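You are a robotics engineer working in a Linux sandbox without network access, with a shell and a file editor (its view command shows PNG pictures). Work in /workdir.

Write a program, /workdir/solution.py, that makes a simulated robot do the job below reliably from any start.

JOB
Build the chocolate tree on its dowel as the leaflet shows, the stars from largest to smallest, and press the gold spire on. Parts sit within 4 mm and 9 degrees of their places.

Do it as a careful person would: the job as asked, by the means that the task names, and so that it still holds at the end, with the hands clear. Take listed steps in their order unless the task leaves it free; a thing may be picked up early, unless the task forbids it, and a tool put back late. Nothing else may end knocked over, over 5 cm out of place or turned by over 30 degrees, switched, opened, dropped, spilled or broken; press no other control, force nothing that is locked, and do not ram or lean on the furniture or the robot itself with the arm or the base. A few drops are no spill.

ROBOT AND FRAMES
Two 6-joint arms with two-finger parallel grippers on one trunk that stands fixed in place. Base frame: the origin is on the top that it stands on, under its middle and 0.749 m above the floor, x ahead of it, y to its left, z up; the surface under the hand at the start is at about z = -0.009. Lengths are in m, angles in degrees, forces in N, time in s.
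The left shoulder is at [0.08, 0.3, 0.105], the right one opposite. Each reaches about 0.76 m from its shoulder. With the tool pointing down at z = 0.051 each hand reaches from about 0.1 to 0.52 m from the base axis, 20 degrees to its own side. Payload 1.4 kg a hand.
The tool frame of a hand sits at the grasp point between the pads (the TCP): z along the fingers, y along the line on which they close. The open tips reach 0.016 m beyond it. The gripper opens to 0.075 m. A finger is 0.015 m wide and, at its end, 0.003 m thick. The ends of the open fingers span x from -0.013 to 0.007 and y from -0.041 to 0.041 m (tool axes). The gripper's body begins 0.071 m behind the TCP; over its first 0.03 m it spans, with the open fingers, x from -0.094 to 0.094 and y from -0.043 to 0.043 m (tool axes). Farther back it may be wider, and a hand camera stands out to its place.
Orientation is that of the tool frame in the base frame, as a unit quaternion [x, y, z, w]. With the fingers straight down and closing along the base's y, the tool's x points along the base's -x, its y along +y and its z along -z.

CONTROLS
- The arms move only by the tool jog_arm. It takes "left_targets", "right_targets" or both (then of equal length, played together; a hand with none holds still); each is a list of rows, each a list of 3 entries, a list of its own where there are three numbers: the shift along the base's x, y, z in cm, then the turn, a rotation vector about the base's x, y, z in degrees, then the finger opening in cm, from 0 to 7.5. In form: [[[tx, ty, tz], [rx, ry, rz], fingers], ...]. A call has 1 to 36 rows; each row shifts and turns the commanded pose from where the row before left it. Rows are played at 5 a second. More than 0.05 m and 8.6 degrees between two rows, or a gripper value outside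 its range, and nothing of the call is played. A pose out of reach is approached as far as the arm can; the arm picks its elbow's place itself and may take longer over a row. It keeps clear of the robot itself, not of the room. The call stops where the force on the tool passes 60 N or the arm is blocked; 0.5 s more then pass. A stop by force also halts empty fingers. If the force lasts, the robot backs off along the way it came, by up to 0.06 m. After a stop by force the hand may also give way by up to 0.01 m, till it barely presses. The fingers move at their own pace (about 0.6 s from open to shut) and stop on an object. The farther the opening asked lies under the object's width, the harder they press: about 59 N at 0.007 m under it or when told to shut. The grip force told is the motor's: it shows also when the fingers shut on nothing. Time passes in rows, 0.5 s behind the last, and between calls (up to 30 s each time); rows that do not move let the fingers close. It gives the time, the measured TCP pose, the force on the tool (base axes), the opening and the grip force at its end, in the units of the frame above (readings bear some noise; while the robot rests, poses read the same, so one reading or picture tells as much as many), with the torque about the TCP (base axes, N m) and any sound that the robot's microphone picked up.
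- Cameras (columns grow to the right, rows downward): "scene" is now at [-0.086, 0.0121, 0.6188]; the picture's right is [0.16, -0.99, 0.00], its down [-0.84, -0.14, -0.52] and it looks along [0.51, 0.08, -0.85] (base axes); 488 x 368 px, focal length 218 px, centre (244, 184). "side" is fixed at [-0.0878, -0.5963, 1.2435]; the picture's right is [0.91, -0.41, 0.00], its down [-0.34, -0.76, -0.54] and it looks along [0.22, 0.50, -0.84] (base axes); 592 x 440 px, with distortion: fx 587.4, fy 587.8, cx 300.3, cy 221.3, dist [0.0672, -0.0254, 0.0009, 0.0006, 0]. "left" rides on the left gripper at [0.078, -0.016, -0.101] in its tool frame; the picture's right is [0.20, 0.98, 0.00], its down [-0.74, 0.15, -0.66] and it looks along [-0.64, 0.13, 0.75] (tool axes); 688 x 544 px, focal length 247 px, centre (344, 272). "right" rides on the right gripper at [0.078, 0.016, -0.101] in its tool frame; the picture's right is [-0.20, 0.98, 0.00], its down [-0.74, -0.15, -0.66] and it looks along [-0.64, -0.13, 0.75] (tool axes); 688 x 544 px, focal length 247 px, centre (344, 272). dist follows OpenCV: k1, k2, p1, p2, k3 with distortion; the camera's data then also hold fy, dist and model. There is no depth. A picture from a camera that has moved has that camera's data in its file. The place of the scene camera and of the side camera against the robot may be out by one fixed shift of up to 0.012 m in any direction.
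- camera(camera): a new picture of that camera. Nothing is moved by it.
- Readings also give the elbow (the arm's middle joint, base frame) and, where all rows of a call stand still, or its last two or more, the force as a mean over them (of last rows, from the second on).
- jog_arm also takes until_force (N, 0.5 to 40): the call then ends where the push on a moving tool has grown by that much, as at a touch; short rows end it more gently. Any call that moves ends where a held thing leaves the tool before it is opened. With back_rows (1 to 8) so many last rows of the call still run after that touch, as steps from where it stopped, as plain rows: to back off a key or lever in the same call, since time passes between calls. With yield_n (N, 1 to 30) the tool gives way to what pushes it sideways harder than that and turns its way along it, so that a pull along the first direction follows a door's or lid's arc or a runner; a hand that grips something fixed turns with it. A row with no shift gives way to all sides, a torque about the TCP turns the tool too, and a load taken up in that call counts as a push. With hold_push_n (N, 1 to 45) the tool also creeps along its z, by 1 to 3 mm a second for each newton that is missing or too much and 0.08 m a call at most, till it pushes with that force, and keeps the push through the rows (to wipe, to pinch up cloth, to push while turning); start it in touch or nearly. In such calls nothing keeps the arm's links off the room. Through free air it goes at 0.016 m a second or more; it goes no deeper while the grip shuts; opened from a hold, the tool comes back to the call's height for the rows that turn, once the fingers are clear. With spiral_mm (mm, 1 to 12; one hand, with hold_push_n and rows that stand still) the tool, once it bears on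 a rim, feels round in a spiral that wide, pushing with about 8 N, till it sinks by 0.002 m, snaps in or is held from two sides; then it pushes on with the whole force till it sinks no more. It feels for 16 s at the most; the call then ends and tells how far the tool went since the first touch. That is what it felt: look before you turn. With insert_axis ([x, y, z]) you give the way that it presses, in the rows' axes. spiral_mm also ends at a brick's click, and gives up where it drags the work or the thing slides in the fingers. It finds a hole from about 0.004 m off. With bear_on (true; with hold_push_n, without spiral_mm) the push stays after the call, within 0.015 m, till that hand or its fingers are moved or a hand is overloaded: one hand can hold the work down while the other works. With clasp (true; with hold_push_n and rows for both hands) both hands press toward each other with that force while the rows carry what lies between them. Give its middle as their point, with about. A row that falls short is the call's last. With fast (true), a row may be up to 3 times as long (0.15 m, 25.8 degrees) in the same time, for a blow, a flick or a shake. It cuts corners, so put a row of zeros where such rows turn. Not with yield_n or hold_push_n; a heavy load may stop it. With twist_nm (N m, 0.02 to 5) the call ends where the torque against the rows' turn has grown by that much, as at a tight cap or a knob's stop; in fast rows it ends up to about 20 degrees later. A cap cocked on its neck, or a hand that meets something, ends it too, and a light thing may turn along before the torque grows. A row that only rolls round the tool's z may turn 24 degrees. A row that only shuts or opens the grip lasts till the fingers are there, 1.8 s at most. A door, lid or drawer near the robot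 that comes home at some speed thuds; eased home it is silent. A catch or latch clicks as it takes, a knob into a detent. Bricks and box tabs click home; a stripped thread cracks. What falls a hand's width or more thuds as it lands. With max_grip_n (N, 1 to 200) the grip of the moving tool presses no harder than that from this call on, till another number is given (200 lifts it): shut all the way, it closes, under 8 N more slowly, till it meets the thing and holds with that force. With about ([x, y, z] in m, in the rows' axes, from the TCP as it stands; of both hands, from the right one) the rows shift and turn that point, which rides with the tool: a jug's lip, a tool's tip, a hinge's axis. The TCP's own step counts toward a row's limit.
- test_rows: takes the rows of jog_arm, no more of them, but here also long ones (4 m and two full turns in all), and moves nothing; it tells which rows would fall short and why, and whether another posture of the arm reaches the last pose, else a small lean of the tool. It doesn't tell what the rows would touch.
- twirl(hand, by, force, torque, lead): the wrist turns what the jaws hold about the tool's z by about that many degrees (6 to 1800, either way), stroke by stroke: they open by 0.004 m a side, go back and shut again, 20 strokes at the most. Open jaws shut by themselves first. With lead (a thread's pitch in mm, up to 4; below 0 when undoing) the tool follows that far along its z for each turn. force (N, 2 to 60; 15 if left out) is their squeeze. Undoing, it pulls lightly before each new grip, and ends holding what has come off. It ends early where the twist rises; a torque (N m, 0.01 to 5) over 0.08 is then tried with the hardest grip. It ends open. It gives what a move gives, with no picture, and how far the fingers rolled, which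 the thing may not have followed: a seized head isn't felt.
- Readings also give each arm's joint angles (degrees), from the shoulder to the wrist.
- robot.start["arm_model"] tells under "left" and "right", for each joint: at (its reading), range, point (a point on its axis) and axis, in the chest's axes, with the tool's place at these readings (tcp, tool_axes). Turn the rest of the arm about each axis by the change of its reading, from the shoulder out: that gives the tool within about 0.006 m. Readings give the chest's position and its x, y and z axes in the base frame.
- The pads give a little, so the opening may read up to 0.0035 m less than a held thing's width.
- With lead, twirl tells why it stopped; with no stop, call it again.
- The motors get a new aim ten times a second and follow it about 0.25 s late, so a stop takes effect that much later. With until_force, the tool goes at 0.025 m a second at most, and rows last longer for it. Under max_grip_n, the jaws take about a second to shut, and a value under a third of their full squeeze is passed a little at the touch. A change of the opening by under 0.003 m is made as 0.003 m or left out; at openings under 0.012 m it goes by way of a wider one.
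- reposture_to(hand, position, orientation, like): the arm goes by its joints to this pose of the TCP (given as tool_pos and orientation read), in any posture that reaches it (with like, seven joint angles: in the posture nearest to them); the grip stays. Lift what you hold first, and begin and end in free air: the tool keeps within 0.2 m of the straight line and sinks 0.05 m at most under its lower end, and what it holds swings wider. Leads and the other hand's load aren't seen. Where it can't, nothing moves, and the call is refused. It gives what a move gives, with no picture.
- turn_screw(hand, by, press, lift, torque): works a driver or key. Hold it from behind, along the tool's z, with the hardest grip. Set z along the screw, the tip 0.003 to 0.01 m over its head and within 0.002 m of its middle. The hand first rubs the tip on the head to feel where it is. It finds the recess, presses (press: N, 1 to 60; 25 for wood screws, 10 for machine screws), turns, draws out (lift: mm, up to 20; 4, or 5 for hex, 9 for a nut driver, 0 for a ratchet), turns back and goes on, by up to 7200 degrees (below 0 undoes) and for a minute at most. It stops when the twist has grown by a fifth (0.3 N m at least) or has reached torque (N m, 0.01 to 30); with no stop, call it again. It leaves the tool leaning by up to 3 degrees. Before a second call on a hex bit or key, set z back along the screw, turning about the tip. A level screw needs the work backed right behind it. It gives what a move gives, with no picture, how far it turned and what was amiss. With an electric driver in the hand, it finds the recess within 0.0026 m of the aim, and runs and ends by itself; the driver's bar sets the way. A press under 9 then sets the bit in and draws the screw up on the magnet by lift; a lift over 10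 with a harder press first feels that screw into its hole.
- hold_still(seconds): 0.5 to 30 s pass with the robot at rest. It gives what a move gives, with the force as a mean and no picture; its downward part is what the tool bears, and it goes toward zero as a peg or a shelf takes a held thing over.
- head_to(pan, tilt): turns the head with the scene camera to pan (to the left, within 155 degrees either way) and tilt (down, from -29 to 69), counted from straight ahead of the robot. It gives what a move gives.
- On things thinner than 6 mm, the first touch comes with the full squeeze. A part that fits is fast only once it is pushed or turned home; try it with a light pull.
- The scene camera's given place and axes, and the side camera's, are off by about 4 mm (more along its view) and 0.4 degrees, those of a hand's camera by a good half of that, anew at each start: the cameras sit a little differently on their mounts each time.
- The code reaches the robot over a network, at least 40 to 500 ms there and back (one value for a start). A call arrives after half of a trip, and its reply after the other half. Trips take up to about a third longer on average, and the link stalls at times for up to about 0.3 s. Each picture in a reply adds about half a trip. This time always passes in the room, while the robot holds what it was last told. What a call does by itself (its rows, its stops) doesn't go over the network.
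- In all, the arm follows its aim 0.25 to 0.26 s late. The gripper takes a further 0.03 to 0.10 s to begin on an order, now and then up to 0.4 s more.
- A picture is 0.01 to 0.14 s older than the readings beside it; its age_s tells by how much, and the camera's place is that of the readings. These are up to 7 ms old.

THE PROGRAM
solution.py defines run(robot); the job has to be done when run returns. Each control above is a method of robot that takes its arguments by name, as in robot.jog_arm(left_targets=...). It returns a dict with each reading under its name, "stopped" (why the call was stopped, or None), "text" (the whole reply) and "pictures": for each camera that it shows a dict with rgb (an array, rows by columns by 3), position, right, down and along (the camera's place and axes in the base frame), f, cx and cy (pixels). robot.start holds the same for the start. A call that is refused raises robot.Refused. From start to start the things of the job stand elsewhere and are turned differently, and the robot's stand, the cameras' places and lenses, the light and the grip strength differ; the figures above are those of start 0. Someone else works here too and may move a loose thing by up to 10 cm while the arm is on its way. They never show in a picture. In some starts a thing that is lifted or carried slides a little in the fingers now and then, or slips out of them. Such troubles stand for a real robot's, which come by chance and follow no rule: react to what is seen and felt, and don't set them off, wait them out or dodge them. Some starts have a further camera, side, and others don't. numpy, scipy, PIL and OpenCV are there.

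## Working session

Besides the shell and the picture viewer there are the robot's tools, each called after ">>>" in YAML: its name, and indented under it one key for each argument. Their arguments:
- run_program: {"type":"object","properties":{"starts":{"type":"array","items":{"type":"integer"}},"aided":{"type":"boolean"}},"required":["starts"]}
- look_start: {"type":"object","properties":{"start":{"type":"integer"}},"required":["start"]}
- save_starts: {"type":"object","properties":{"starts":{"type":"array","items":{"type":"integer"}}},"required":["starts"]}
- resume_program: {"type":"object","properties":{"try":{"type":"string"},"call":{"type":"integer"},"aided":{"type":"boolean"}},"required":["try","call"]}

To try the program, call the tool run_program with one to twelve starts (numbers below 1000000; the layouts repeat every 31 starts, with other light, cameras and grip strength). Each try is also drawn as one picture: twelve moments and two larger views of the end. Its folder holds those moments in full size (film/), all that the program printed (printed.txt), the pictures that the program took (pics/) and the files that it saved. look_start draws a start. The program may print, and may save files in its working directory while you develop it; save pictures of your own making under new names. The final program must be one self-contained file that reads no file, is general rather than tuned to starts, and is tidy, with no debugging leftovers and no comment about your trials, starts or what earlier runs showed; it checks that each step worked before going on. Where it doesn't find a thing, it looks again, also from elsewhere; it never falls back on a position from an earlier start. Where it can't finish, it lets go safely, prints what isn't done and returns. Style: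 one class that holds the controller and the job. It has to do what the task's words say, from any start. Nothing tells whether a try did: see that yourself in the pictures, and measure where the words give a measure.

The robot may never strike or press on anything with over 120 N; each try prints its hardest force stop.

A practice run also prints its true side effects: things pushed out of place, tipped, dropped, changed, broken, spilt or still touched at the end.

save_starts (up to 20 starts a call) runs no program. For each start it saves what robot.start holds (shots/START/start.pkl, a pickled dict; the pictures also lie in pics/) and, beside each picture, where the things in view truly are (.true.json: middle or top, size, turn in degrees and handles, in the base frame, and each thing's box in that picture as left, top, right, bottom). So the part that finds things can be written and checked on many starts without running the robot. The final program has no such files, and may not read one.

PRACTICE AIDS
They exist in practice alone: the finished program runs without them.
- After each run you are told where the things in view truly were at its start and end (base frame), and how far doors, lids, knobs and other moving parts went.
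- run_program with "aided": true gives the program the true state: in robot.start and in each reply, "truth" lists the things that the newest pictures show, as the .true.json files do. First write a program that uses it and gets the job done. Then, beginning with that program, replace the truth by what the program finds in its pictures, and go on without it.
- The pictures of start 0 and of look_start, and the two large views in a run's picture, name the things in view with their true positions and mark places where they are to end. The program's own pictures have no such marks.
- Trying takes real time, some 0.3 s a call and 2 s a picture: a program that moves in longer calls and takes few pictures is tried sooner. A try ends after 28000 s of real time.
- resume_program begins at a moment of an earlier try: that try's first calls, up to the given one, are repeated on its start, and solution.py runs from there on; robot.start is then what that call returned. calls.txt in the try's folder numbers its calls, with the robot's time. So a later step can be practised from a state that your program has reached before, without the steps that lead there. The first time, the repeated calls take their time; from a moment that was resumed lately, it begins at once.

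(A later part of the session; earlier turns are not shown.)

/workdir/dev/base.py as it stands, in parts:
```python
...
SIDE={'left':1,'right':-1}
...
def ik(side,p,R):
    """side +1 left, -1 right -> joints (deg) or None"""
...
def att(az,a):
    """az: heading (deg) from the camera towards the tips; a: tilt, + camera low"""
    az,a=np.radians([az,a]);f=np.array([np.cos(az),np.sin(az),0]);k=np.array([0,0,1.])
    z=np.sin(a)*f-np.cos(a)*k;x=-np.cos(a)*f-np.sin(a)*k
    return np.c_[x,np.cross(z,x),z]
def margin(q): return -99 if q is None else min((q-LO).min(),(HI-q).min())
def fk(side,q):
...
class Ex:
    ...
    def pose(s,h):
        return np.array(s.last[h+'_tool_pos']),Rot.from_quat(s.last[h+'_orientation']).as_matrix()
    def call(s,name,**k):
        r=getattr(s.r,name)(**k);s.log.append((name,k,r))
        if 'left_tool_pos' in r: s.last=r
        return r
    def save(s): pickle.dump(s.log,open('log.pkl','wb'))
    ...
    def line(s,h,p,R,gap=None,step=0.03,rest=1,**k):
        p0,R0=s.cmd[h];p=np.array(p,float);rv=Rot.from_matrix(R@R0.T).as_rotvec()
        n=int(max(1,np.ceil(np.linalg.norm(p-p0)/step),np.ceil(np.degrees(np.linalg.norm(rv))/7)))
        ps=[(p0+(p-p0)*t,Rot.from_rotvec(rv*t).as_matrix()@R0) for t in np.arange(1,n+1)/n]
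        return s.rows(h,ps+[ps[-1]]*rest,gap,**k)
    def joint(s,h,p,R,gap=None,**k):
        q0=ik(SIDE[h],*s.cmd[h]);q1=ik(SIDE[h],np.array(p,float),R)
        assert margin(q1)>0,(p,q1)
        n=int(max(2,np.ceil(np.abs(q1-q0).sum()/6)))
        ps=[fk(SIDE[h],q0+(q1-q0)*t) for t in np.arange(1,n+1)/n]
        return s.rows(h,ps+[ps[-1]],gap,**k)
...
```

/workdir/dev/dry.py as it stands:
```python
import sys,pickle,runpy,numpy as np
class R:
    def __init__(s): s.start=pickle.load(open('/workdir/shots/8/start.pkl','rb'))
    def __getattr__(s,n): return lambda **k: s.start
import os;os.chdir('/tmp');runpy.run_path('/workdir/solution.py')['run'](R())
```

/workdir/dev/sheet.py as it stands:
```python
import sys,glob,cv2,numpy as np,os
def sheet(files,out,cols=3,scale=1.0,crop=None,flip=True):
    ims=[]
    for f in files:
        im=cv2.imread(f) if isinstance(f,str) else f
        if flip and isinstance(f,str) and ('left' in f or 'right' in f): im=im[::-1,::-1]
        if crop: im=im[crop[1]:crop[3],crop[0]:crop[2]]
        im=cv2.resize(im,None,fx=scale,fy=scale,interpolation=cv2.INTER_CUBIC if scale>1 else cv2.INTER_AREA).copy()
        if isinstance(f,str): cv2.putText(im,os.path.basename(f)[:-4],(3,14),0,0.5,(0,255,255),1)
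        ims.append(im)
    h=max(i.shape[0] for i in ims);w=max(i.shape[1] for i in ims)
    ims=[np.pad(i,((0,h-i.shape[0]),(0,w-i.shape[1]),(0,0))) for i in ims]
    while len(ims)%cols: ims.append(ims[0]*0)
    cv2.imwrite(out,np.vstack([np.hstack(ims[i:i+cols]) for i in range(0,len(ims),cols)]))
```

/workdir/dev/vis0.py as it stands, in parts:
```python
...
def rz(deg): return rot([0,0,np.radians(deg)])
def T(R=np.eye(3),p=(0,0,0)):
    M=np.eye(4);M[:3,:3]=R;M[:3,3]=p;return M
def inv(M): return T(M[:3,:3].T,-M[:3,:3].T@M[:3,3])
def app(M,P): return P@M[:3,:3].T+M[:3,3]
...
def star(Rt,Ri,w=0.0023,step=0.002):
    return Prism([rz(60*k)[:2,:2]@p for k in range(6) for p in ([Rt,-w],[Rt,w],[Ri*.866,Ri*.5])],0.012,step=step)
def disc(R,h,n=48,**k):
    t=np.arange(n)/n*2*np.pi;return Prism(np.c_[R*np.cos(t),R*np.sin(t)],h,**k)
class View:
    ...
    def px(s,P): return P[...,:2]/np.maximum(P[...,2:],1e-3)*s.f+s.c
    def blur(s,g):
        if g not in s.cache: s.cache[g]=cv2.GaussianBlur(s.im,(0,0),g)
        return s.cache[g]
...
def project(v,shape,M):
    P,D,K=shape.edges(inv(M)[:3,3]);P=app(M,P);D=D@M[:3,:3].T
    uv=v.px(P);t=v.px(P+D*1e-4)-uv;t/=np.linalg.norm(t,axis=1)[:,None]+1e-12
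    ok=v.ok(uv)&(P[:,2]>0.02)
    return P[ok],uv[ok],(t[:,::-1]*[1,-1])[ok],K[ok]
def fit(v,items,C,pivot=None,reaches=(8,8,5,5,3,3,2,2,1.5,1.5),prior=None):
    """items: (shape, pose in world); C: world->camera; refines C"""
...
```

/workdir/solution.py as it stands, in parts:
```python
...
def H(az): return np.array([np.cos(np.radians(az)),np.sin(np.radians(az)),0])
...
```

```bash
cd /workdir; cat >> dev/vis0.py <<'E'
STARS=[(0.066,.029),(0.058,.027),(0.05,.025),(0.043,.023),(0.036,.021),(0.029,.019)]
PROFILE=np.array([[14,-7,7,3],[11,-10,7,3.5],[-1.5,-23,7,6],[-20,-36,7,12],[-42,-50,7,20],[-53,-70,7,24],[-58,-95,7,26],[-74,-95,7,26]])*1e-3
def grip_mask(v,mount,gap,grow=5):
    m=np.zeros(v.rgb.shape[:2],'u1');C=inv(mount);H=[]
    for s in(1,-1):
        S=[[(x,s*(gap/2+y),z) for x in(x0,x1) for y in(0,t)] for z,x0,x1,t in PROFILE]
        H+=[S[i]+S[i+1] for i in range(len(S)-1)]
    H.append([(x,y,z) for x in(-.09,.008) for y in(-.05,.05) for z in(-.066,-.13)])
    for h in H: cv2.fillConvexPoly(m,cv2.convexHull(np.round(v.px(app(C,np.array(h)))).astype('i4')),1)
    return cv2.dilate(m,np.ones((2*grow+1,2*grow+1),'u1'))>0
def truth_items(tr,step=0.003):
    o=[]
    for t in tr:
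        x,y,_=t['centre'];z=t['foot_top_z'][0];n=t['name']
        if t['tilt']>2: continue
        if 'star' in n: k=int(np.argmin([abs(s[0]*2-t['size'][0]) for s in STARS]));sh=star(STARS[k][0],STARS[k][1]-.0002,step=step)
        elif 'ring' in n: sh=disc(.014,.014,24,step=step)
        elif 'trunk' in n: sh=disc(.0187,.026,32,step=step)
        else: continue
        o.append((sh,T(rz(t['yaw']),(x,y,z))))
    return o
def coarse(v,items,C,pivot,span=7,step=1.0):
    L=[project(v,s,C@M) for s,M in items];P,uv,n,K=[np.concatenate([l[i] for l in L]) for i in range(4)]
    k=np.where(K<2)[0];k=k[::max(1,len(k)//200)];P,n=P[k],n[k]
    b=v.blur(2.0);gx,gy=cv2.Sobel(b,-1,1,0)/8,cv2.Sobel(b,-1,0,1)/8
    A=[np.sqrt((gx*gx).sum(2)),];xx,xy,yy=[(a*c).sum(2)*v.free for a,c in((gx,gx),(gx,gy),(gy,gy))]
    mag=np.sqrt(xx+yy)+1e-6;sat=np.minimum(mag/6,1)/mag**2;c2,s2=(xx-yy)*sat,2*xy*sat
    nc,ns=n[:,0]**2-n[:,1]**2,2*n[:,0]*n[:,1]
    g=np.arange(-span,span+.1,step);G=np.radians(np.stack(np.meshgrid(g,g,g),-1).reshape(-1,3));Rs=Rot.from_rotvec(G).as_matrix()
    U=v.px(np.einsum('gij,nj->gni',Rs,P-pivot)+pivot).astype('f4')
    sc=(cv2.remap(c2.astype('f4'),U[...,0],U[...,1],1)*nc+cv2.remap(s2.astype('f4'),U[...,0],U[...,1],1)*ns).mean(1)
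    i=sc.argmax();return T(Rs[i],pivot-Rs[i]@pivot)@C,sc[i]
E
cat > dev/calib.py <<'E'
import sys;sys.path.insert(0,'dev')
from vis0 import *
from sheet import sheet
import pickle,json,glob
np.set_printoptions(precision=1,suppress=True,linewidth=200)
def alltruth(st):
    Tt={}
    for f in glob.glob(f'shots/{st%31}/pics/*.true.json'):
        for t in json.load(open(f))['things']: Tt[(t['name'],tuple(t['centre']))]=t
    return list(Tt.values())
def process(run):
    log=pickle.load(open(run+'/log.pkl','rb'));tr=log[0][2]['truth'];items=truth_items(tr);out=[];last=log[0][2];prev={h:None for h in('left','right')};ims=[]
    for i,(name,k,r) in enumerate(log):
        if 'left_tool_pos' in r: last=r
        if name=='jog_arm':
            for h in prev:
                if h+'_targets' in k: prev[h]=k[h+'_targets']
        for h,pic in r.get('pictures',{}).items():
            if h not in prev: continue
            v=View(pic);tool=T(Rot.from_quat(last[h+'_orientation']).as_matrix(),last[h+'_tool_pos']);mount=inv(tool)@v.pose
            v.free=~grip_mask(v,mount,last[h+'_finger_gap']);C=inv(v.pose)
            its=[(s,M) for s,M in items if (C@M)[2,3]>0.03 and np.linalg.norm((C@M)[:3,3])<0.55 and v.pose[2,3]/np.linalg.norm((C@M)[:3,3])>0.25]
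            if not its or sum(len(project(v,s,C@M)[0]) for s,M in its)<80: continue
            best=None
            for piv in (np.array([0,0,.06]),np.zeros(3),np.array([0,0,.12])):
                C1,sc=coarse(v,its,C,piv);C1,q=fit(v,its,C1)
                if q and(best is None or q['inl']>best[1]['inl']): best=C1,q
                if best and best[1]['inl']>.65: break
            if not best: continue
            C1,q=best;tt=inv(C1)@inv(mount);E=inv(tool)@tt
            qq=np.array(last[h+'_joint angles'])[[0,1,3,4,5,6]]
            print(i,h[0],qq,'inl %.2f n %d'%(q['inl'],len(q['r'])),'tool rot',np.degrees(Rot.from_matrix(E[:3,:3]).as_rotvec()),'tool dp',E[:3,3]*1e3,'world dp',(tt-tool)[:3,3]*1e3,'sd',np.degrees(np.sqrt(np.diag(q['cov'])[3:])).max().round(2))
            out.append(dict(i=i,h=h,q=qq,tool=tool,mount=mount,cam=inv(C1),cov=q['cov'],c=q['P'].mean(0),inl=q['inl'],n=len(q['r']),F=last[h+'_contact_force'],Mo=last[h+'_moment'],rows=prev[h]))
    pickle.dump(out,open(run+'/cal.pkl','wb'))
if __name__=='__main__':
    for r in sys.argv[1:]: process(r)
E
time python3 dev/calib.py runs/006_start8
```

```text
0 r [ 0.2 24.9 72.8 81.9 89.7  0.5] inl 0.89 n 313 tool rot [-0.8  2.1 -2.1] tool dp [ 4.5  1.1 -2.6] world dp [-4.5  1.1  2.6] sd 0.19
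0 l [ 0.3 24.8 72.7 82.2 89.7  0.5] inl 0.89 n 453 tool rot [-3.1  0.9  3.6] tool dp [-1.5  1.8  3.8] world dp [ 1.5  1.8 -3.8] sd 0.08
2 r [  1.1  -2.9 108.8  74.7  90.    1. ] inl 0.82 n 395 tool rot [-0.9  2.6 -1.6] tool dp [ 1.1 -0.3 -1.2] world dp [-1.1 -0.3  1.3] sd 0.08
4 r [ 24.6  -6.1 125.4  60.8  89.8 -65.3] inl 0.94 n 248 tool rot [-2.9 -0.  -1.9] tool dp [ 7.  -3.8  1.8] world dp [ 3.7 -7.  -1.8] sd 0.09
6 r [ 14.4 -10.1 130.8  55.5  75.9 -74.9] inl 0.95 n 464 tool rot [-2.8  0.3 -1.5] tool dp [ 4.2 -1.9 -0.1] world dp [ 1.9 -4.1 -1. ] sd 0.09
8 r [  1.4 -11.  129.3  41.9  90.3   1. ] inl 0.84 n 214 tool rot [-0.2  2.3 -2.4] tool dp [ 4.4 -1.9  6.4] world dp [-1.9 -1.9 -7.5] sd 0.15
10 r [-15.7 -10.2 127.8  59.7  99.4  73.7] inl 0.96 n 238 tool rot [ 1.6  1.5 -2.7] tool dp [ 6.8 -2.8  1.3] world dp [-2.8  6.5 -2.4] sd 0.19
12 r [  1.1  -3.2 108.9  74.1  90.3   1.2] inl 0.84 n 376 tool rot [-0.8  2.5 -1.5] tool dp [ 1.  -0.6 -0.9] world dp [-1.  -0.6  0.9] sd 0.07
14 r [44.2 24.2 80.6 75.1 90.1 -0.8] inl 0.90 n 708 tool rot [-0.4  2.9 -1.8] tool dp [ 4.1 -8.6  0.3] world dp [ 3.2 -9.  -0.3] sd 0.05
16 r [44.2 33.  81.1 66.2 90.1 -0.7] inl 0.55 n 357 tool rot [ 2.4  2.1 -1.7] tool dp [ 4.6 -8.2  2. ] world dp [ 2.6 -9.1 -2. ] sd 0.11
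18 r [ 43.8   8.8 116.   30.6  89.8  -1.2] inl 0.46 n 338 tool rot [1.  2.5 0.2] tool dp [ 5.7 -1.8  8.2] world dp [ 0.1 -2.6 -9.8] sd 0.06
21 r [ 60.    9.3 100.4  70.3  89.8  -0.1] inl 0.93 n 465 tool rot [-0.1  3.3 -1.9] tool dp [  6.8 -10.3  -0.1] world dp [  5.6 -11.    0.1] sd 0.09
23 r [ 60.2  18.2 103.1  58.8  89.8   0.1] inl 0.75 n 269 tool rot [ 1.2  4.  -1.7] tool dp [  7.5 -11.1  -0.5] world dp [  5.9 -12.    0.5] sd 0.28
25 r [ 60.3  -5.9 130.8  30.5  90.4   0.2] inl 0.50 n 390 tool rot [-1.6  4.6 -0.2] tool dp [11.2 -6.8 -6.6] world dp [ -0.6 -14.6   1.4] sd 0.09
28 r [ 83.   -7.6 117.6  69.7  89.8   2.7] inl 0.91 n 448 tool rot [-0.2  3.5 -1.9] tool dp [ 12.3 -12.3  -1. ] world dp [ 10.1 -14.2   0.9] sd 0.08
30 r [ 82.8   1.7 122.6  55.5  89.8   2.7] inl 0.54 n 385 tool rot [ 4.5  4.  -0.6] tool dp [ 13.  -10.6  -0.5] world dp [  8.2 -14.6   0.4] sd 0.23
32 r [ 84.2 -25.1 144.3  35.7  91.9   3.8] inl 0.91 n 397 tool rot [-0.1  3.7 -2.4] tool dp [ 16.  -13.2  -0.7] world dp [ 10.4 -16.9  -6.1] sd 0.05
36 r [-21.   35.9  62.7  81.   90.2  -1.1] inl 0.93 n 296 tool rot [-1.5  3.1 -1.8] tool dp [ 2.1  2.6 -2.6] world dp [-1.1  3.2  2.6] sd 0.3
38 r [-20.9  44.2  62.4  73.4  90.2  -1.1] inl 0.90 n 258 tool rot [-1.8  1.7 -2. ] tool dp [ 4.1  2.7 -3.2] world dp [-2.9  3.9  3.2] sd 0.23
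40 r [-21.1  18.5 104.   33.   89.8  -1.3] inl 0.77 n 271 tool rot [-1.5  2.7 -1.8] tool dp [6.2 3.5 1.5] world dp [-3.5  5.  -4. ] sd 0.1
52 r [ 19.    3.2 106.6  35.2  89.5  -0.8] inl 0.90 n 198 tool rot [-0.6  3.1 -1.9] tool dp [ 7.1 -5.4  1.8] world dp [-2.7 -6.7 -5.5] sd 0.2
54 r [ 18.9   6.1 117.6  21.3  89.5  -0.7] inl 0.91 n 94 tool rot [-0.4  2.9 -1.7] tool dp [ 8.3 -5.6  1.4] world dp [-3.8 -7.3 -5.9] sd 0.36
57 l [ 52.6   1.2 108.5  60.7  90.3   2.7] inl 0.91 n 776 tool rot [-3.9  1.2  3.5] tool dp [-1.5 11.2  4.9] world dp [10.1  5.5 -4.6] sd 0.06
59 l [ 52.6   8.8 110.2  55.6  90.5   2.8] inl 0.86 n 527 tool rot [-4.   1.1  3.8] tool dp [-1.5  9.9  4. ] world dp [ 8.7  5.  -3.8] sd 0.05
61 l [ 53.3 -10.6 131.1  35.   91.3   3. ] inl 0.85 n 609 tool rot [-3.5  1.2  3.7] tool dp [ 0.1 10.9  6.1] world dp [10.   5.1 -5.6] sd 0.04
64 l [39.1 35.5 62.9 71.5 90.  -0.9] inl 0.85 n 338 tool rot [-3.8  1.9  3.6] tool dp [-2.2  4.5  4.8] world dp [ 5.2  1.5 -4.3] sd 0.27
66 l [39.1 43.5 59.8 71.6 90.  -0.9] inl 0.87 n 514 tool rot [-3.8  1.4  3.7] tool dp [-2.1  4.4  3.8] world dp [ 4.6  1.8 -3.6] sd 0.07
68 l [39.  21.3 96.4 37.6 89.9 -0.9] inl 0.90 n 308 tool rot [-3.2  1.6  3.9] tool dp [0.3 5.  5.4] world dp [ 4.8  2.6 -5. ] sd 0.1
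71 l [-24.6  -8.1 116.8  61.4  89.5  -4.4] inl 0.89 n 451 tool rot [-3.1  1.6  3.2] tool dp [2.6 0.4 2.1] world dp [-2.2 -0.3 -2.5] sd 0.08
73 l [-24.4   0.4 119.2  55.3  89.6  -4.2] inl 0.83 n 358 tool rot [-2.7  2.3  3.1] tool dp [2.7 1.1 1.5] world dp [-2.7  0.2 -1.7] sd 0.2
75 l [-26.2 -20.3 138.   38.   87.6  -5.4] inl 0.84 n 403 tool rot [-2.6  1.5  3.1] tool dp [4.1 0.4 3.3] world dp [-2.4 -0.4 -4.7] sd 0.12
78 l [ 2.9 33.1 66.4 70.3 90.5  3. ] inl 0.91 n 244 tool rot [-2.2  0.9  3.7] tool dp [-0.1  1.9  1.6] world dp [ 0.4  1.9 -1.6] sd 0.39
80 l [ 2.8 41.4 63.3 70.2 90.4  3.1] inl 0.91 n 249 tool rot [-2.7  1.7  3.8] tool dp [-0.9 -0.4  2.1] world dp [ 1.1 -0.4 -2. ] sd 0.33
82 l [ 3.3 19.9 98.2 37.5 91.3  2.9] inl 0.81 n 244 tool rot [-2.   1.2  3.5] tool dp [1.6 1.4 3. ] world dp [-0.2  1.4 -3.4] sd 0.18
85 l [ 2.9 27.9 69.7 72.3 90.7  3. ] inl 0.87 n 266 tool rot [-3.2 -0.2  3.6] tool dp [1.4 0.5 3. ] world dp [-0.8  0.5 -3.2] sd 0.28
87 l [ 3.  27.9 69.9 72.1 90.7  3. ] inl 0.88 n 266 tool rot [-3.4  0.6  3.6] tool dp [0.3 0.3 3.6] world dp [ 0.3  0.3 -3.6] sd 0.32
89 l [ 3.  27.9 69.9 72.1 90.7  3. ] inl 0.89 n 267 tool rot [-3.3  0.5  3.6] tool dp [0.4 0.3 3.6] world dp [ 0.2  0.3 -3.6] sd 0.31
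91 l [ 3.  27.9 69.9 72.1 90.7  3. ] inl 0.87 n 267 tool rot [-3.3  0.5  3.6] tool dp [0.4 0.3 3.6] world dp [ 0.2  0.4 -3.6] sd 0.31
real	0m6.861s
user	0m6.527s
sys	0m0.555s
```

```bash
cd /workdir; cat dev/base.py > solution.py; cat >> solution.py <<'E'
def cloud(side,q):
    p,R=fk(side,q)
    L=np.array([[0,.04,.012,.005],[0,-.04,.012,.005],[.078,0,-.105,.022],[.04,0,-.11,.01],[0,.06,-.06,.01],[0,-.06,-.06,.01],[-.09,.06,-.06,.01],[-.09,-.06,-.06,.01],[-.044,0,-.08,.05],[-.044,0,-.14,.04],[-.044,0,-.19,.05],[-.08,0,-.17,.04],[-.02,.04,-.02,.02],[-.02,-.04,-.02,.02]])
    return L[:,:3]@R.T+p,L[:,3]
def run(robot):
    e=Ex(robot);tr=robot.start['truth'];rng=np.random.default_rng(1)
    foot=np.array([t for t in tr if 'foot' in t['name']][0]['centre']);lf=[t for t in tr if 'leaf' in t['name']][0]
    y=np.radians(lf['yaw']+90);ln=np.array([np.cos(y),np.sin(y),0])
    stars=np.array([t['centre'] for t in tr if 'star' in t['name']])
    def ok(h,q):
        if margin(q)<3: return False
        P,r=cloud(SIDE[h],q)
        if (P[:,2]-r<0.045).any() or P[:,1].max()>0.5 or P[:,0].min()<0.12: return False
        if ((np.hypot(*(P-foot)[:,:2].T)-r<0.05)&(P[:,2]-r<0.23)).any(): return False
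        d=P-lf['centre']
        if ((d@ln+r>-0.13)&(abs(d@np.cross([0,0,1],ln))-r<0.24)&(P[:,2]-r<0.3)).any(): return False
        if (P[:,1]*SIDE[h]<-0.15).any(): return False
        if (np.linalg.norm(P-[0.06,0.3*SIDE[h],0.1],axis=1)-r<0.1).any(): return False
        return True
    try:
        for h in ('left','right'):
            e.line(h,(0.33,0.3*SIDE[h],0.2),att(0,25))
        for h in ('left','right'):
            n=0;sd=SIDE[h]
            for it in range(200000):
                q0=ik(sd,*e.cmd[h])
                if n%4==3: q=q0+rng.normal(size=6)*1.5
                else:
                    p=np.array([rng.uniform(.12,.6),sd*rng.uniform(-.1,.5),rng.uniform(.06,.28)])
                    az=np.degrees(np.arctan2(p[1]-.3*sd,p[0]-.06))+rng.normal()*45
                    q=ik(sd,p,att(az,rng.uniform(0,50)))
                if q is None or not ok(h,q): continue
                p,R=fk(sd,q);d=(stars-p)@R-[.078,0,-.101];al=d@[-.643,0,.754];dn=d@[-.74,0,-.657]
                vis=(al>.05)&(abs(d[:,1])<al*1.1)&(dn<-.15*al)&(dn>-.95*al)&(np.linalg.norm(d,axis=1)<.42)
                if vis.sum()<(2 if it%3000<2500 else 1) or not all(ok(h,q0+(q-q0)*t) for t in np.linspace(.05,1,30)): continue
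                e.joint(h,p,R);e.call('camera',camera=h);n+=1
                if n>=44: break
            q0=ik(sd,*e.cmd[h]);p,R=e.cmd[h]
            q=ik(sd,np.array([.3,.4*sd,.3]),att(20*sd,45))
            if all(ok(h,q0+(q-q0)*t) for t in np.linspace(.05,.8,30)): e.joint(h,*fk(sd,q))
            else:
                e.joint(h,p*[1,1,0]+[0,0,.3],att(np.degrees(np.arctan2(p[1]-.3*sd,p[0]-.06)),55));e.joint(h,*fk(sd,q))
    finally: e.save()
E
sed -i "s#s.start=pickle.load(open('/workdir/shots/8/start.pkl','rb'))#s.start=pickle.load(open('/workdir/runs/006_start8/log.pkl','rb'))[0][2]#" dev/dry.py; time python3 dev/dry.py
```

```text
real	0m1.285s
user	0m1.395s
sys	0m0.066s
```

>>> run_program:
  starts: [8,4,11,25]
  aided: true

```text
start 8: the program ran to its end; ended at 471 s after 189 calls; force stops 0; side effects: none; picture: runs/007_start8/film.png
truly, at the start (base frame, m): marble tree foot middle [0.493, -0.149, 0.102], turned -22.0 degrees; chocolate trunk middle [0.212, 0.097, 0.012], turned -54.0 degrees; chocolate star middle [0.399, -0.431, 0.005], turned -133.0 degrees; white chocolate ring middle [0.259, 0.174, 0.006], turned 57.0 degrees; chocolate star middle [0.373, 0.047, 0.005], turned -101.0 degrees; white chocolate ring middle [0.374, 0.197, 0.006], turned 178.0 degrees; chocolate star middle [0.252, 0.392, 0.005], turned 38.0 degrees; white chocolate ring middle [0.248, -0.436, 0.006], turned 70.0 degrees; chocolate star middle [0.184, -0.084, 0.005], turned 85.0 degrees; white chocolate ring middle [0.29, -0.081, 0.006], turned -101.0 degrees; chocolate star middle [0.454, 0.277, 0.005], turned 65.0 degrees; white chocolate ring middle [0.483, 0.366, 0.006], turned 83.0 degrees; chocolate star middle [0.078, -0.129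, 0.005], turned 34.0 degrees; gold spire middle [0.274, -0.295, 0.012], turned 178.0 degrees; chocolate tree leaflet middle [0.645, 0.195, 0.132], turned -93.0 degrees
truly, at the end (base frame, m): marble tree foot middle [0.493, -0.149, 0.102], turned -22.0 degrees; chocolate trunk middle [0.212, 0.097, 0.012], turned -54.0 degrees; chocolate star middle [0.399, -0.431, 0.005], turned -133.0 degrees; white chocolate ring middle [0.259, 0.174, 0.006], turned 57.0 degrees; chocolate star middle [0.373, 0.047, 0.005], turned -101.0 degrees; white chocolate ring middle [0.374, 0.197, 0.006], turned 178.0 degrees; chocolate star middle [0.252, 0.392, 0.005], turned 38.0 degrees; white chocolate ring middle [0.248, -0.436, 0.006], turned 70.0 degrees; chocolate star middle [0.184, -0.084, 0.005], turned 85.0 degrees; white chocolate ring middle [0.29, -0.081, 0.006], turned -101.0 degrees; chocolate star middle [0.454, 0.277, 0.005], turned 65.0 degrees; white chocolate ring middle [0.483, 0.366, 0.006], turned 83.0 degrees; chocolate star middle [0.078, -0.129, 0.005], turned 34.0 degrees; gold spire middle [0.274, -0.295, 0.012], turned 178.0 degrees

start 4: the program ran to its end; ended at 518 s after 190 calls; force stops 0; side effects: none; picture: runs/007_start4/film.png
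truly, at the start (base frame, m): marble tree foot middle [0.315, -0.068, 0.099], turned 97.0 degrees; chocolate trunk middle [0.459, -0.16, 0.009], turned 59.0 degrees; chocolate star middle [0.271, -0.459, 0.002], turned 85.0 degrees; white chocolate ring middle [0.255, -0.195, 0.003], turned -89.0 degrees; chocolate star middle [0.216, 0.125, 0.002], turned -11.0 degrees; white chocolate ring middle [0.19, 0.007, 0.003], turned -112.0 degrees; chocolate star middle [0.296, 0.314, 0.002], turned 85.0 degrees; white chocolate ring middle [0.126, -0.423, 0.003], turned -148.0 degrees; chocolate star middle [0.437, -0.26, 0.002], turned -32.0 degrees; white chocolate ring middle [0.313, -0.341, 0.003], turned 72.0 degrees; chocolate star middle [0.403, 0.201, 0.002], turned -50.0 degrees; white chocolate ring middle [0.394, 0.113, 0.003], turned 24.0 degrees; chocolate star middle [0.051, -0.162, 0.002], turned 38.0 degrees; gold spire middle [0.159, -0.144, 0.01], turned -177.0 degrees; chocolate tree leaflet middle [0.597, 0.132, 0.129], turned -96.0 degrees
truly, at the end (base frame, m): marble tree foot middle [0.315, -0.068, 0.099], turned 97.0 degrees; chocolate trunk middle [0.459, -0.16, 0.009], turned 59.0 degrees; chocolate star middle [0.271, -0.459, 0.002], turned 85.0 degrees; white chocolate ring middle [0.255, -0.195, 0.003], turned -89.0 degrees; chocolate star middle [0.216, 0.125, 0.002], turned -11.0 degrees; white chocolate ring middle [0.19, 0.007, 0.003], turned -112.0 degrees; chocolate star middle [0.296, 0.314, 0.002], turned 85.0 degrees; white chocolate ring middle [0.126, -0.423, 0.003], turned -148.0 degrees; chocolate star middle [0.437, -0.26, 0.002], turned -32.0 degrees; white chocolate ring middle [0.313, -0.341, 0.003], turned 72.0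 degrees; chocolate star middle [0.403, 0.201, 0.002], turned -50.0 degrees; white chocolate ring middle [0.394, 0.113, 0.003], turned 24.0 degrees; chocolate star middle [0.051, -0.162, 0.002], turned 38.0 degrees; gold spire middle [0.159, -0.144, 0.01], turned -177.0 degrees; chocolate tree leaflet middle [0.597, 0.132, 0.129], turned -96.0 degrees

start 11: the program ran to its end; ended at 467 s after 191 calls; force stops 0; side effects: none; picture: runs/007_start11/film.png
truly, at the start (base frame, m): marble tree foot middle [0.196, -0.053, 0.097], turned -94.0 degrees; chocolate trunk middle [0.464, -0.071, 0.006], turned 145.0 degrees; chocolate star middle [0.49, -0.409, -0.001], turned 5.0 degrees; white chocolate ring middle [0.276, 0.082, 0.0], turned -10.0 degrees; chocolate star middle [0.405, 0.129, -0.001], turned 27.0 degrees; white chocolate ring middle [0.293, -0.418, 0.0], turned -89.0 degrees; chocolate star middle [0.385, 0.372, -0.001], turned 3.0 degrees; white chocolate ring middle [0.505, -0.139, 0.0], turned -69.0 degrees; chocolate star middle [0.214, -0.291, -0.001], turned -101.0 degrees; white chocolate ring middle [0.327, -0.278, 0.0], turned 29.0 degrees; chocolate star middle [0.504, 0.308, -0.001], turned 130.0 degrees; white chocolate ring middle [0.166, 0.161, 0.0], turned 33.0 degrees; chocolate star middle [0.097, -0.453, -0.001], turned -135.0 degrees; gold spire middle [0.336, -0.118, 0.007], turned 97.0 degrees; chocolate tree leaflet middle [0.66, 0.16, 0.126], turned -95.0 degrees
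truly, at the end (base frame, m): marble tree foot middle [0.196, -0.053, 0.097], turned -94.0 degrees; chocolate trunk middle [0.464, -0.071, 0.006], turned 145.0 degrees; chocolate star middle [0.49, -0.409, -0.001], turned 5.0 degrees; white chocolate ring middle [0.276, 0.082, 0.0], turned -10.0 degrees; chocolate star middle [0.405, 0.129, -0.001], turned 27.0 degrees; white chocolate ring middle [0.293, -0.418, 0.0], turned -89.0 degrees; chocolate star middle [0.385, 0.372, -0.001], turned 3.0 degrees; white chocolate ring middle [0.505, -0.139, 0.0], turned -69.0 degrees; chocolate star middle [0.214, -0.291, -0.001], turned -101.0 degrees; white chocolate ring middle [0.327, -0.278, 0.0], turned 29.0 degrees; chocolate star middle [0.504, 0.308, -0.001], turned 130.0 degrees; white chocolate ring middle [0.166, 0.161, 0.0], turned 33.0 degrees; chocolate star middle [0.097, -0.453, -0.001], turned -135.0 degrees; gold spire middle [0.336, -0.118, 0.007], turned 97.0 degrees

start 25: the program ran to its end; ended at 456 s after 189 calls; force stops 0; side effects: none; picture: runs/007_start25/film.png
truly, at the start (base frame, m): marble tree foot middle [0.331, -0.082, 0.102], turned 78.0 degrees; chocolate trunk middle [0.233, 0.063, 0.012], turned 178.0 degrees; chocolate star middle [0.111, -0.478, 0.005], turned 31.0 degrees; white chocolate ring middle [0.498, -0.161, 0.006], turned -99.0 degrees; chocolate star middle [0.453, 0.082, 0.005], turned 86.0 degrees; white chocolate ring middle [0.317, -0.257, 0.006], turned -61.0 degrees; chocolate star middle [0.224, 0.323, 0.005], turned -45.0 degrees; white chocolate ring middle [0.499, -0.107, 0.006], turned -50.0 degrees; chocolate star middle [0.426, -0.337, 0.005], turned 114.0 degrees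; white chocolate ring middle [0.318, -0.458, 0.006], turned 5.0 degrees; chocolate star middle [0.458, 0.205, 0.005], turned 168.0 degrees; white chocolate ring middle [0.548, -0.258, 0.006], turned -80.0 degrees; chocolate star middle [0.106, -0.077, 0.005], turned -173.0 degrees; gold spire middle [0.244, -0.242, 0.012], turned 159.0 degrees; chocolate tree leaflet middle [0.642, 0.089, 0.131], turned -90.0 degrees
truly, at the end (base frame, m): marble tree foot middle [0.331, -0.082, 0.102], turned 78.0 degrees; chocolate trunk middle [0.233, 0.063, 0.012], turned 178.0 degrees; chocolate star middle [0.111, -0.478, 0.005], turned 31.0 degrees; white chocolate ring middle [0.498, -0.161, 0.006], turned -99.0 degrees; chocolate star middle [0.453, 0.082, 0.005], turned 86.0 degrees; white chocolate ring middle [0.317, -0.257, 0.006], turned -61.0 degrees; chocolate star middle [0.224, 0.323, 0.005], turned -45.0 degrees; white chocolate ring middle [0.499, -0.107, 0.006], turned -50.0 degrees; chocolate star middle [0.426, -0.337, 0.005], turned 114.0 degrees; white chocolate ring middle [0.318, -0.458, 0.006], turned 5.0 degrees; chocolate star middle [0.397, 0.219, 0.005], turned 168.0 degrees; white chocolate ring middle [0.548, -0.258, 0.006], turned -80.0 degrees; chocolate star middle [0.106, -0.077, 0.005], turned -173.0 degrees; gold spire middle [0.244, -0.242, 0.012], turned 159.0 degrees
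```

```bash
cd /workdir; export OMP_NUM_THREADS=1; (python3 dev/calib.py runs/007_start8 runs/007_start4 > /tmp/c1.txt &  python3 dev/calib.py runs/007_start11 runs/007_start25 > /tmp/c2.txt; wait); head -50 /tmp/c1.txt; du -sh runs; df -h /workdir | tail -1
```

```text
0 r [ 0.2 24.9 72.8 81.9 89.7  0.5] inl 0.89 n 313 tool rot [-0.8  2.1 -2.1] tool dp [ 4.5  1.1 -2.6] world dp [-4.5  1.1  2.6] sd 0.19
0 l [ 0.3 24.8 72.7 82.2 89.7  0.5] inl 0.89 n 453 tool rot [-3.1  0.9  3.6] tool dp [-1.5  1.8  3.8] world dp [ 1.5  1.8 -3.8] sd 0.08
4 l [-21.9   9.8  87.9  80.6  90.5  14.3] inl 0.86 n 497 tool rot [-3.4  0.1  3.5] tool dp [2.6 0.7 3.6] world dp [-2.4 -0.9 -3.7] sd 0.1
6 l [ 61.3   6.4 103.7  35.8  84.7  -8. ] inl 0.86 n 502 tool rot [-3.2  1.8  3.6] tool dp [3.9 9.1 6.8] world dp [ 8.8  2.4 -7.9] sd 0.1
8 l [33.  12.  81.2 75.7 90.4  1.7] inl 0.90 n 715 tool rot [-3.6  1.   3.8] tool dp [-2.1  4.9  4.4] world dp [ 5.1  2.7 -3.9] sd 0.11
10 l [34.4 12.  82.1 74.2 92.8  4.4] inl 0.92 n 648 tool rot [-3.6  0.8  3.5] tool dp [-2.3  6.6  4.1] world dp [ 6.   4.3 -3.4] sd 0.14
12 l [ 56.6  14.4  67.2  71.5  75.4 -26.6] inl 0.95 n 434 tool rot [-2.3  2.9  3.1] tool dp [4.1 9.9 7.3] world dp [ 9.9  0.5 -8.3] sd 0.23
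14 l [  9.6  -2.9  99.1  56.2  82.4 -14.4] inl 0.93 n 581 tool rot [-2.4  1.8  3.4] tool dp [0.5 2.9 5.6] world dp [ 3.2  1.7 -5.1] sd 0.11
16 l [ 44.6 -24.7 116.1  69.4  89.1  -2.3] inl 0.92 n 1066 tool rot [-3.4  1.4  3.6] tool dp [-1.5 11.3  5.2] world dp [10.3  5.4 -4.4] sd 0.05
18 l [ 46.4 -23.9 114.4  70.1  90.    0.8] inl 0.92 n 1067 tool rot [-3.5  1.2  3.6] tool dp [-1.5 11.3  5.1] world dp [10.2  5.7 -4.3] sd 0.06
20 l [64.6  5.5 95.4 51.9 85.9 -8.4] inl 0.71 n 631 tool rot [-4.2  2.2  3.3] tool dp [3.4 9.1 3. ] world dp [ 8.3  4.  -4.2] sd 0.15
22 l [-32.3 -29.5 125.7  65.8  91.7   5.5] inl 0.89 n 473 tool rot [-2.8  1.1  3.1] tool dp [4.  2.4 2. ] world dp [-4.  -0.  -3.2] sd 0.1
24 l [ 41.6  -8.1 135.7   6.9  75.9 -13.7] inl 0.87 n 470 tool rot [-2.8  2.4  3.1] tool dp [3.6 8.2 6.6] world dp [ 8.4  1.9 -7.2] sd 0.04
26 l [ 39.4  -8.5 135.    8.1  76.1 -15.8] inl 0.91 n 460 tool rot [-2.4  2.4  3.2] tool dp [3.6 6.1 7.6] world dp [ 7.1  0.4 -7.6] sd 0.05
28 l [ 55.2 -15.2 127.   41.9 121.3  46.6] inl 0.91 n 668 tool rot [-2.7 -2.1  4.1] tool dp [-5.7  7.2  6.8] world dp [ 8.8  7.1 -1.6] sd 0.03
30 l [ 32.9  11.8  96.   50.7 109.6  40. ] inl 0.73 n 441 tool rot [-2.4 -1.2  4.1] tool dp [-0.7  1.6 -1.1] world dp [-0.2  1.6  1.3] sd 0.13
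32 l [ 37.8   6.5 101.4  45.5  59.3 -45.4] inl 0.90 n 570 tool rot [-1.2  3.6  2.8] tool dp [5.  5.9 7.7] world dp [ 5.9 -1.2 -9.2] sd 0.1
34 l [ 38.    7.6  98.3  44.9  60.2 -45.6] inl 0.91 n 527 tool rot [-1.3  3.6  2.7] tool dp [5.3 6.1 7.2] world dp [ 6.5 -0.8 -8.7] sd 0.1
36 l [ 18.4 -35.5 141.5  32.6  73.3 -18.2] inl 0.89 n 882 tool rot [-2.3  2.2  2.9] tool dp [2.6 6.6 7.6] world dp [ 7.   2.6 -7.2] sd 0.03
38 l [  9.2 -13.3 114.3  58.6  62.6 -51.4] inl 0.93 n 1061 tool rot [-0.8  3.5  2.9] tool dp [2.3 4.  6.8] world dp [ 4.4  0.  -6.9] sd 0.04
40 l [ 19.1 -29.  112.2  61.2 101.7  15.9] inl 0.92 n 565 tool rot [-2.7  0.1  3.5] tool dp [-1.5  6.6  5.8] world dp [ 4.7  6.7 -3.7] sd 0.06
42 l [ 18.3 -27.4 113.8  60.9  99.7  18. ] inl 0.89 n 681 tool rot [-2.7 -0.1  3.7] tool dp [-1.3  5.6  6. ] world dp [ 4.3  5.6 -4.4] sd 0.05
45 l [ 34.6  11.2 109.1  49.   43.4 -75.4] inl 0.66 n 490 tool rot [-0.2  4.6  2.2] tool dp [7.6 2.1 3.7] world dp [ 2.9  1.3 -8.1] sd 0.05
48 l [ 28.3 -14.7 116.1  58.5 104.5  34.5] inl 0.69 n 768 tool rot [-3.2 -0.2  4.2] tool dp [-5.7  4.4  3.3] world dp [ 5.9  5.4 -0.7] sd 0.06
50 l [ 56.8 -17.4 109.5  56.3  97.4  11. ] inl 0.94 n 805 tool rot [-3.6  0.7  3.8] tool dp [-1.8 10.1  7.1] world dp [10.8  3.7 -5. ] sd 0.05
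52 l [ 59.3 -19.3 109.4  55.4  98.2  12.7] inl 0.95 n 753 tool rot [-3.5  0.7  3.8] tool dp [-1.6 10.1  7.5] world dp [11.   3.3 -5.3] sd 0.06
54 l [ 43.9 -13.4 108.4  59.6 117.3  43.9] inl 0.91 n 627 tool rot [-2.3 -1.9  4.3] tool dp [-4.   4.9  4.8] world dp [ 5.5  5.6 -1.5] sd 0.05
56 l [ 47.4 -19.8 122.3  51.5  77.8 -23.8] inl 0.92 n 782 tool rot [-2.7  3.   3.3] tool dp [ 3.4 11.   5.6] world dp [10.5  3.3 -6.5] sd 0.04
58 l [ 48.4 -13.8 103.9  66.3  78.9 -23.7] inl 0.94 n 809 tool rot [-2.6  2.8  3.3] tool dp [ 2.5 10.5  5.6] world dp [10.1  2.7 -6.2] sd 0.06
60 l [ 46.8 -13.3 103.8  67.4  78.4 -24.7] inl 0.93 n 818 tool rot [-2.6  2.9  3.4] tool dp [ 2.1 10.   5.9] world dp [ 9.7  2.2 -6.4] sd 0.06
62 l [  1.6   1.4 116.5  37.6  80.8 -18.9] inl 0.92 n 470 tool rot [-2.3  1.9  3.2] tool dp [1.2 1.4 5.1] world dp [ 1.6  0.8 -5.1] sd 0.1
64 l [-22.1   9.9  83.5  83.1  93.1  47.2] inl 0.64 n 404 tool rot [-0.9 -2.1  3.9] tool dp [ 6.3  5.4 -2.9] world dp [-7.4 -4.2  2.4] sd 0.29
66 l [ 18.7 -11.4 112.8  53.5 103.   26. ] inl 0.89 n 571 tool rot [-2.9 -0.5  3.5] tool dp [-1.9  5.6  5.1] world dp [ 3.   6.2 -3.6] sd 0.04
68 l [ 19.2 -11.6 114.7  53.7 103.8  24.4] inl 0.88 n 619 tool rot [-3.  -0.5  3.5] tool dp [-2.4  5.7  4.7] world dp [ 3.4  6.3 -2.9] sd 0.04
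71 l [ 45.4   8.5  81.6  69.8  62.8 -51.8] inl 0.94 n 484 tool rot [-1.1  3.7  2.9] tool dp [6.5 7.  6.9] world dp [ 7.2  0.1 -9.3] sd 0.16
73 l [-26.3 -36.6 135.1  59.3  62.6 -48.5] inl 0.90 n 926 tool rot [-0.8  3.   2.5] tool dp [3.1 0.5 6.7] world dp [ 1.3 -0.2 -7.2] sd 0.03
75 l [ 15.8 -35.3 141.   41.1  55.5 -40.9] inl 0.91 n 886 tool rot [-1.3  3.1  2.6] tool dp [5.1 7.9 7.9] world dp [ 8.2  1.  -9.1] sd 0.03
77 l [ 17.1 -35.5 140.1  39.9  55.  -42.2] inl 0.90 n 880 tool rot [-1.3  3.1  2.5] tool dp [5.7 7.9 8. ] world dp [ 8.5  0.9 -9.3] sd 0.03
80 l [53.4 22.1 78.7 58.9 91.7  5.7] inl 0.84 n 526 tool rot [-3.6  1.4  3.6] tool dp [-1.6  8.   6.6] world dp [ 8.4  2.6 -5.7] sd 0.05
82 l [ 42.8  -1.7 101.9  59.4  97.   17.8] inl 0.91 n 724 tool rot [-3.6 -0.   3.9] tool dp [-2.2  5.8  5.9] world dp [ 6.2  3.6 -4.7] sd 0.07
84 l [ 12.6 -14.8 101.2  71.1  88.9  -3.6] inl 0.89 n 704 tool rot [-2.9  1.3  3.6] tool dp [-1.1  5.2  5.2] world dp [ 4.3  4.2 -4.3] sd 0.06
86 l [ 11.2 -16.  100.1  72.2  88.7  -5.3] inl 0.91 n 686 tool rot [-2.8  1.4  3.5] tool dp [-0.9  5.1  5.3] world dp [ 4.3  4.1 -4.4] sd 0.07
88 l [ 48.1  19.3  83.3  64.5 113.6  60.1] inl 0.91 n 623 tool rot [-2.2 -2.8  4. ] tool dp [-4.5  4.7  4. ] world dp [ 4.4  6.  -1.6] sd 0.04
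90 l [ 39.   -5.3 109.6  54.4  77.3 -30. ] inl 0.93 n 782 tool rot [-2.2  3.1  3.5] tool dp [1.9 7.6 5.7] world dp [ 7.4  1.8 -6. ] sd 0.05
92 l [-15.6 -24.  121.9  59.1  57.2 -52.4] inl 0.96 n 913 tool rot [-0.6  3.   2.4] tool dp [3.4 1.4 7.5] world dp [ 2.6 -0.4 -8. ] sd 0.04
94 l [-15.9 -25.2 123.1  54.8  55.9 -54.9] inl 0.95 n 905 tool rot [-0.6  3.   2.2] tool dp [3.8 0.8 7.4] world dp [ 2.6 -0.5 -8. ] sd 0.04
97 r [  9.7  -8.5 106.1  62.6  88.6  -4. ] inl 0.88 n 633 tool rot [-0.6  2.7 -1.5] tool dp [ 4.5 -2.   1.2] world dp [-3.2 -2.9 -2.7] sd 0.09
100 r [ 53.9  40.4  41.7  83.1  75.9 -43.8] inl 0.86 n 769 tool rot [-2.   2.5 -0.9] tool dp [13.  -3.3  1.6] world dp [  5.2 -11.   -6. ] sd 0.05
102 r [ 28.2   1.   83.2  79.5  74.1 -43.5] inl 0.93 n 691 tool rot [-2.4  1.9 -1.2] tool dp [ 6.6 -3.1  1.5] world dp [ 1.4 -6.1 -3.9] sd 0.07
104 r [ 28.2   2.1  82.4  80.   73.5 -43. ] inl 0.94 n 693 tool rot [-2.3  1.9 -1.1] tool dp [ 6.9 -3.8  1. ] world dp [ 1.9 -6.8 -3.6] sd 0.07
714M	runs
/dev/vda        252G  2.3G   79G   3% /
```

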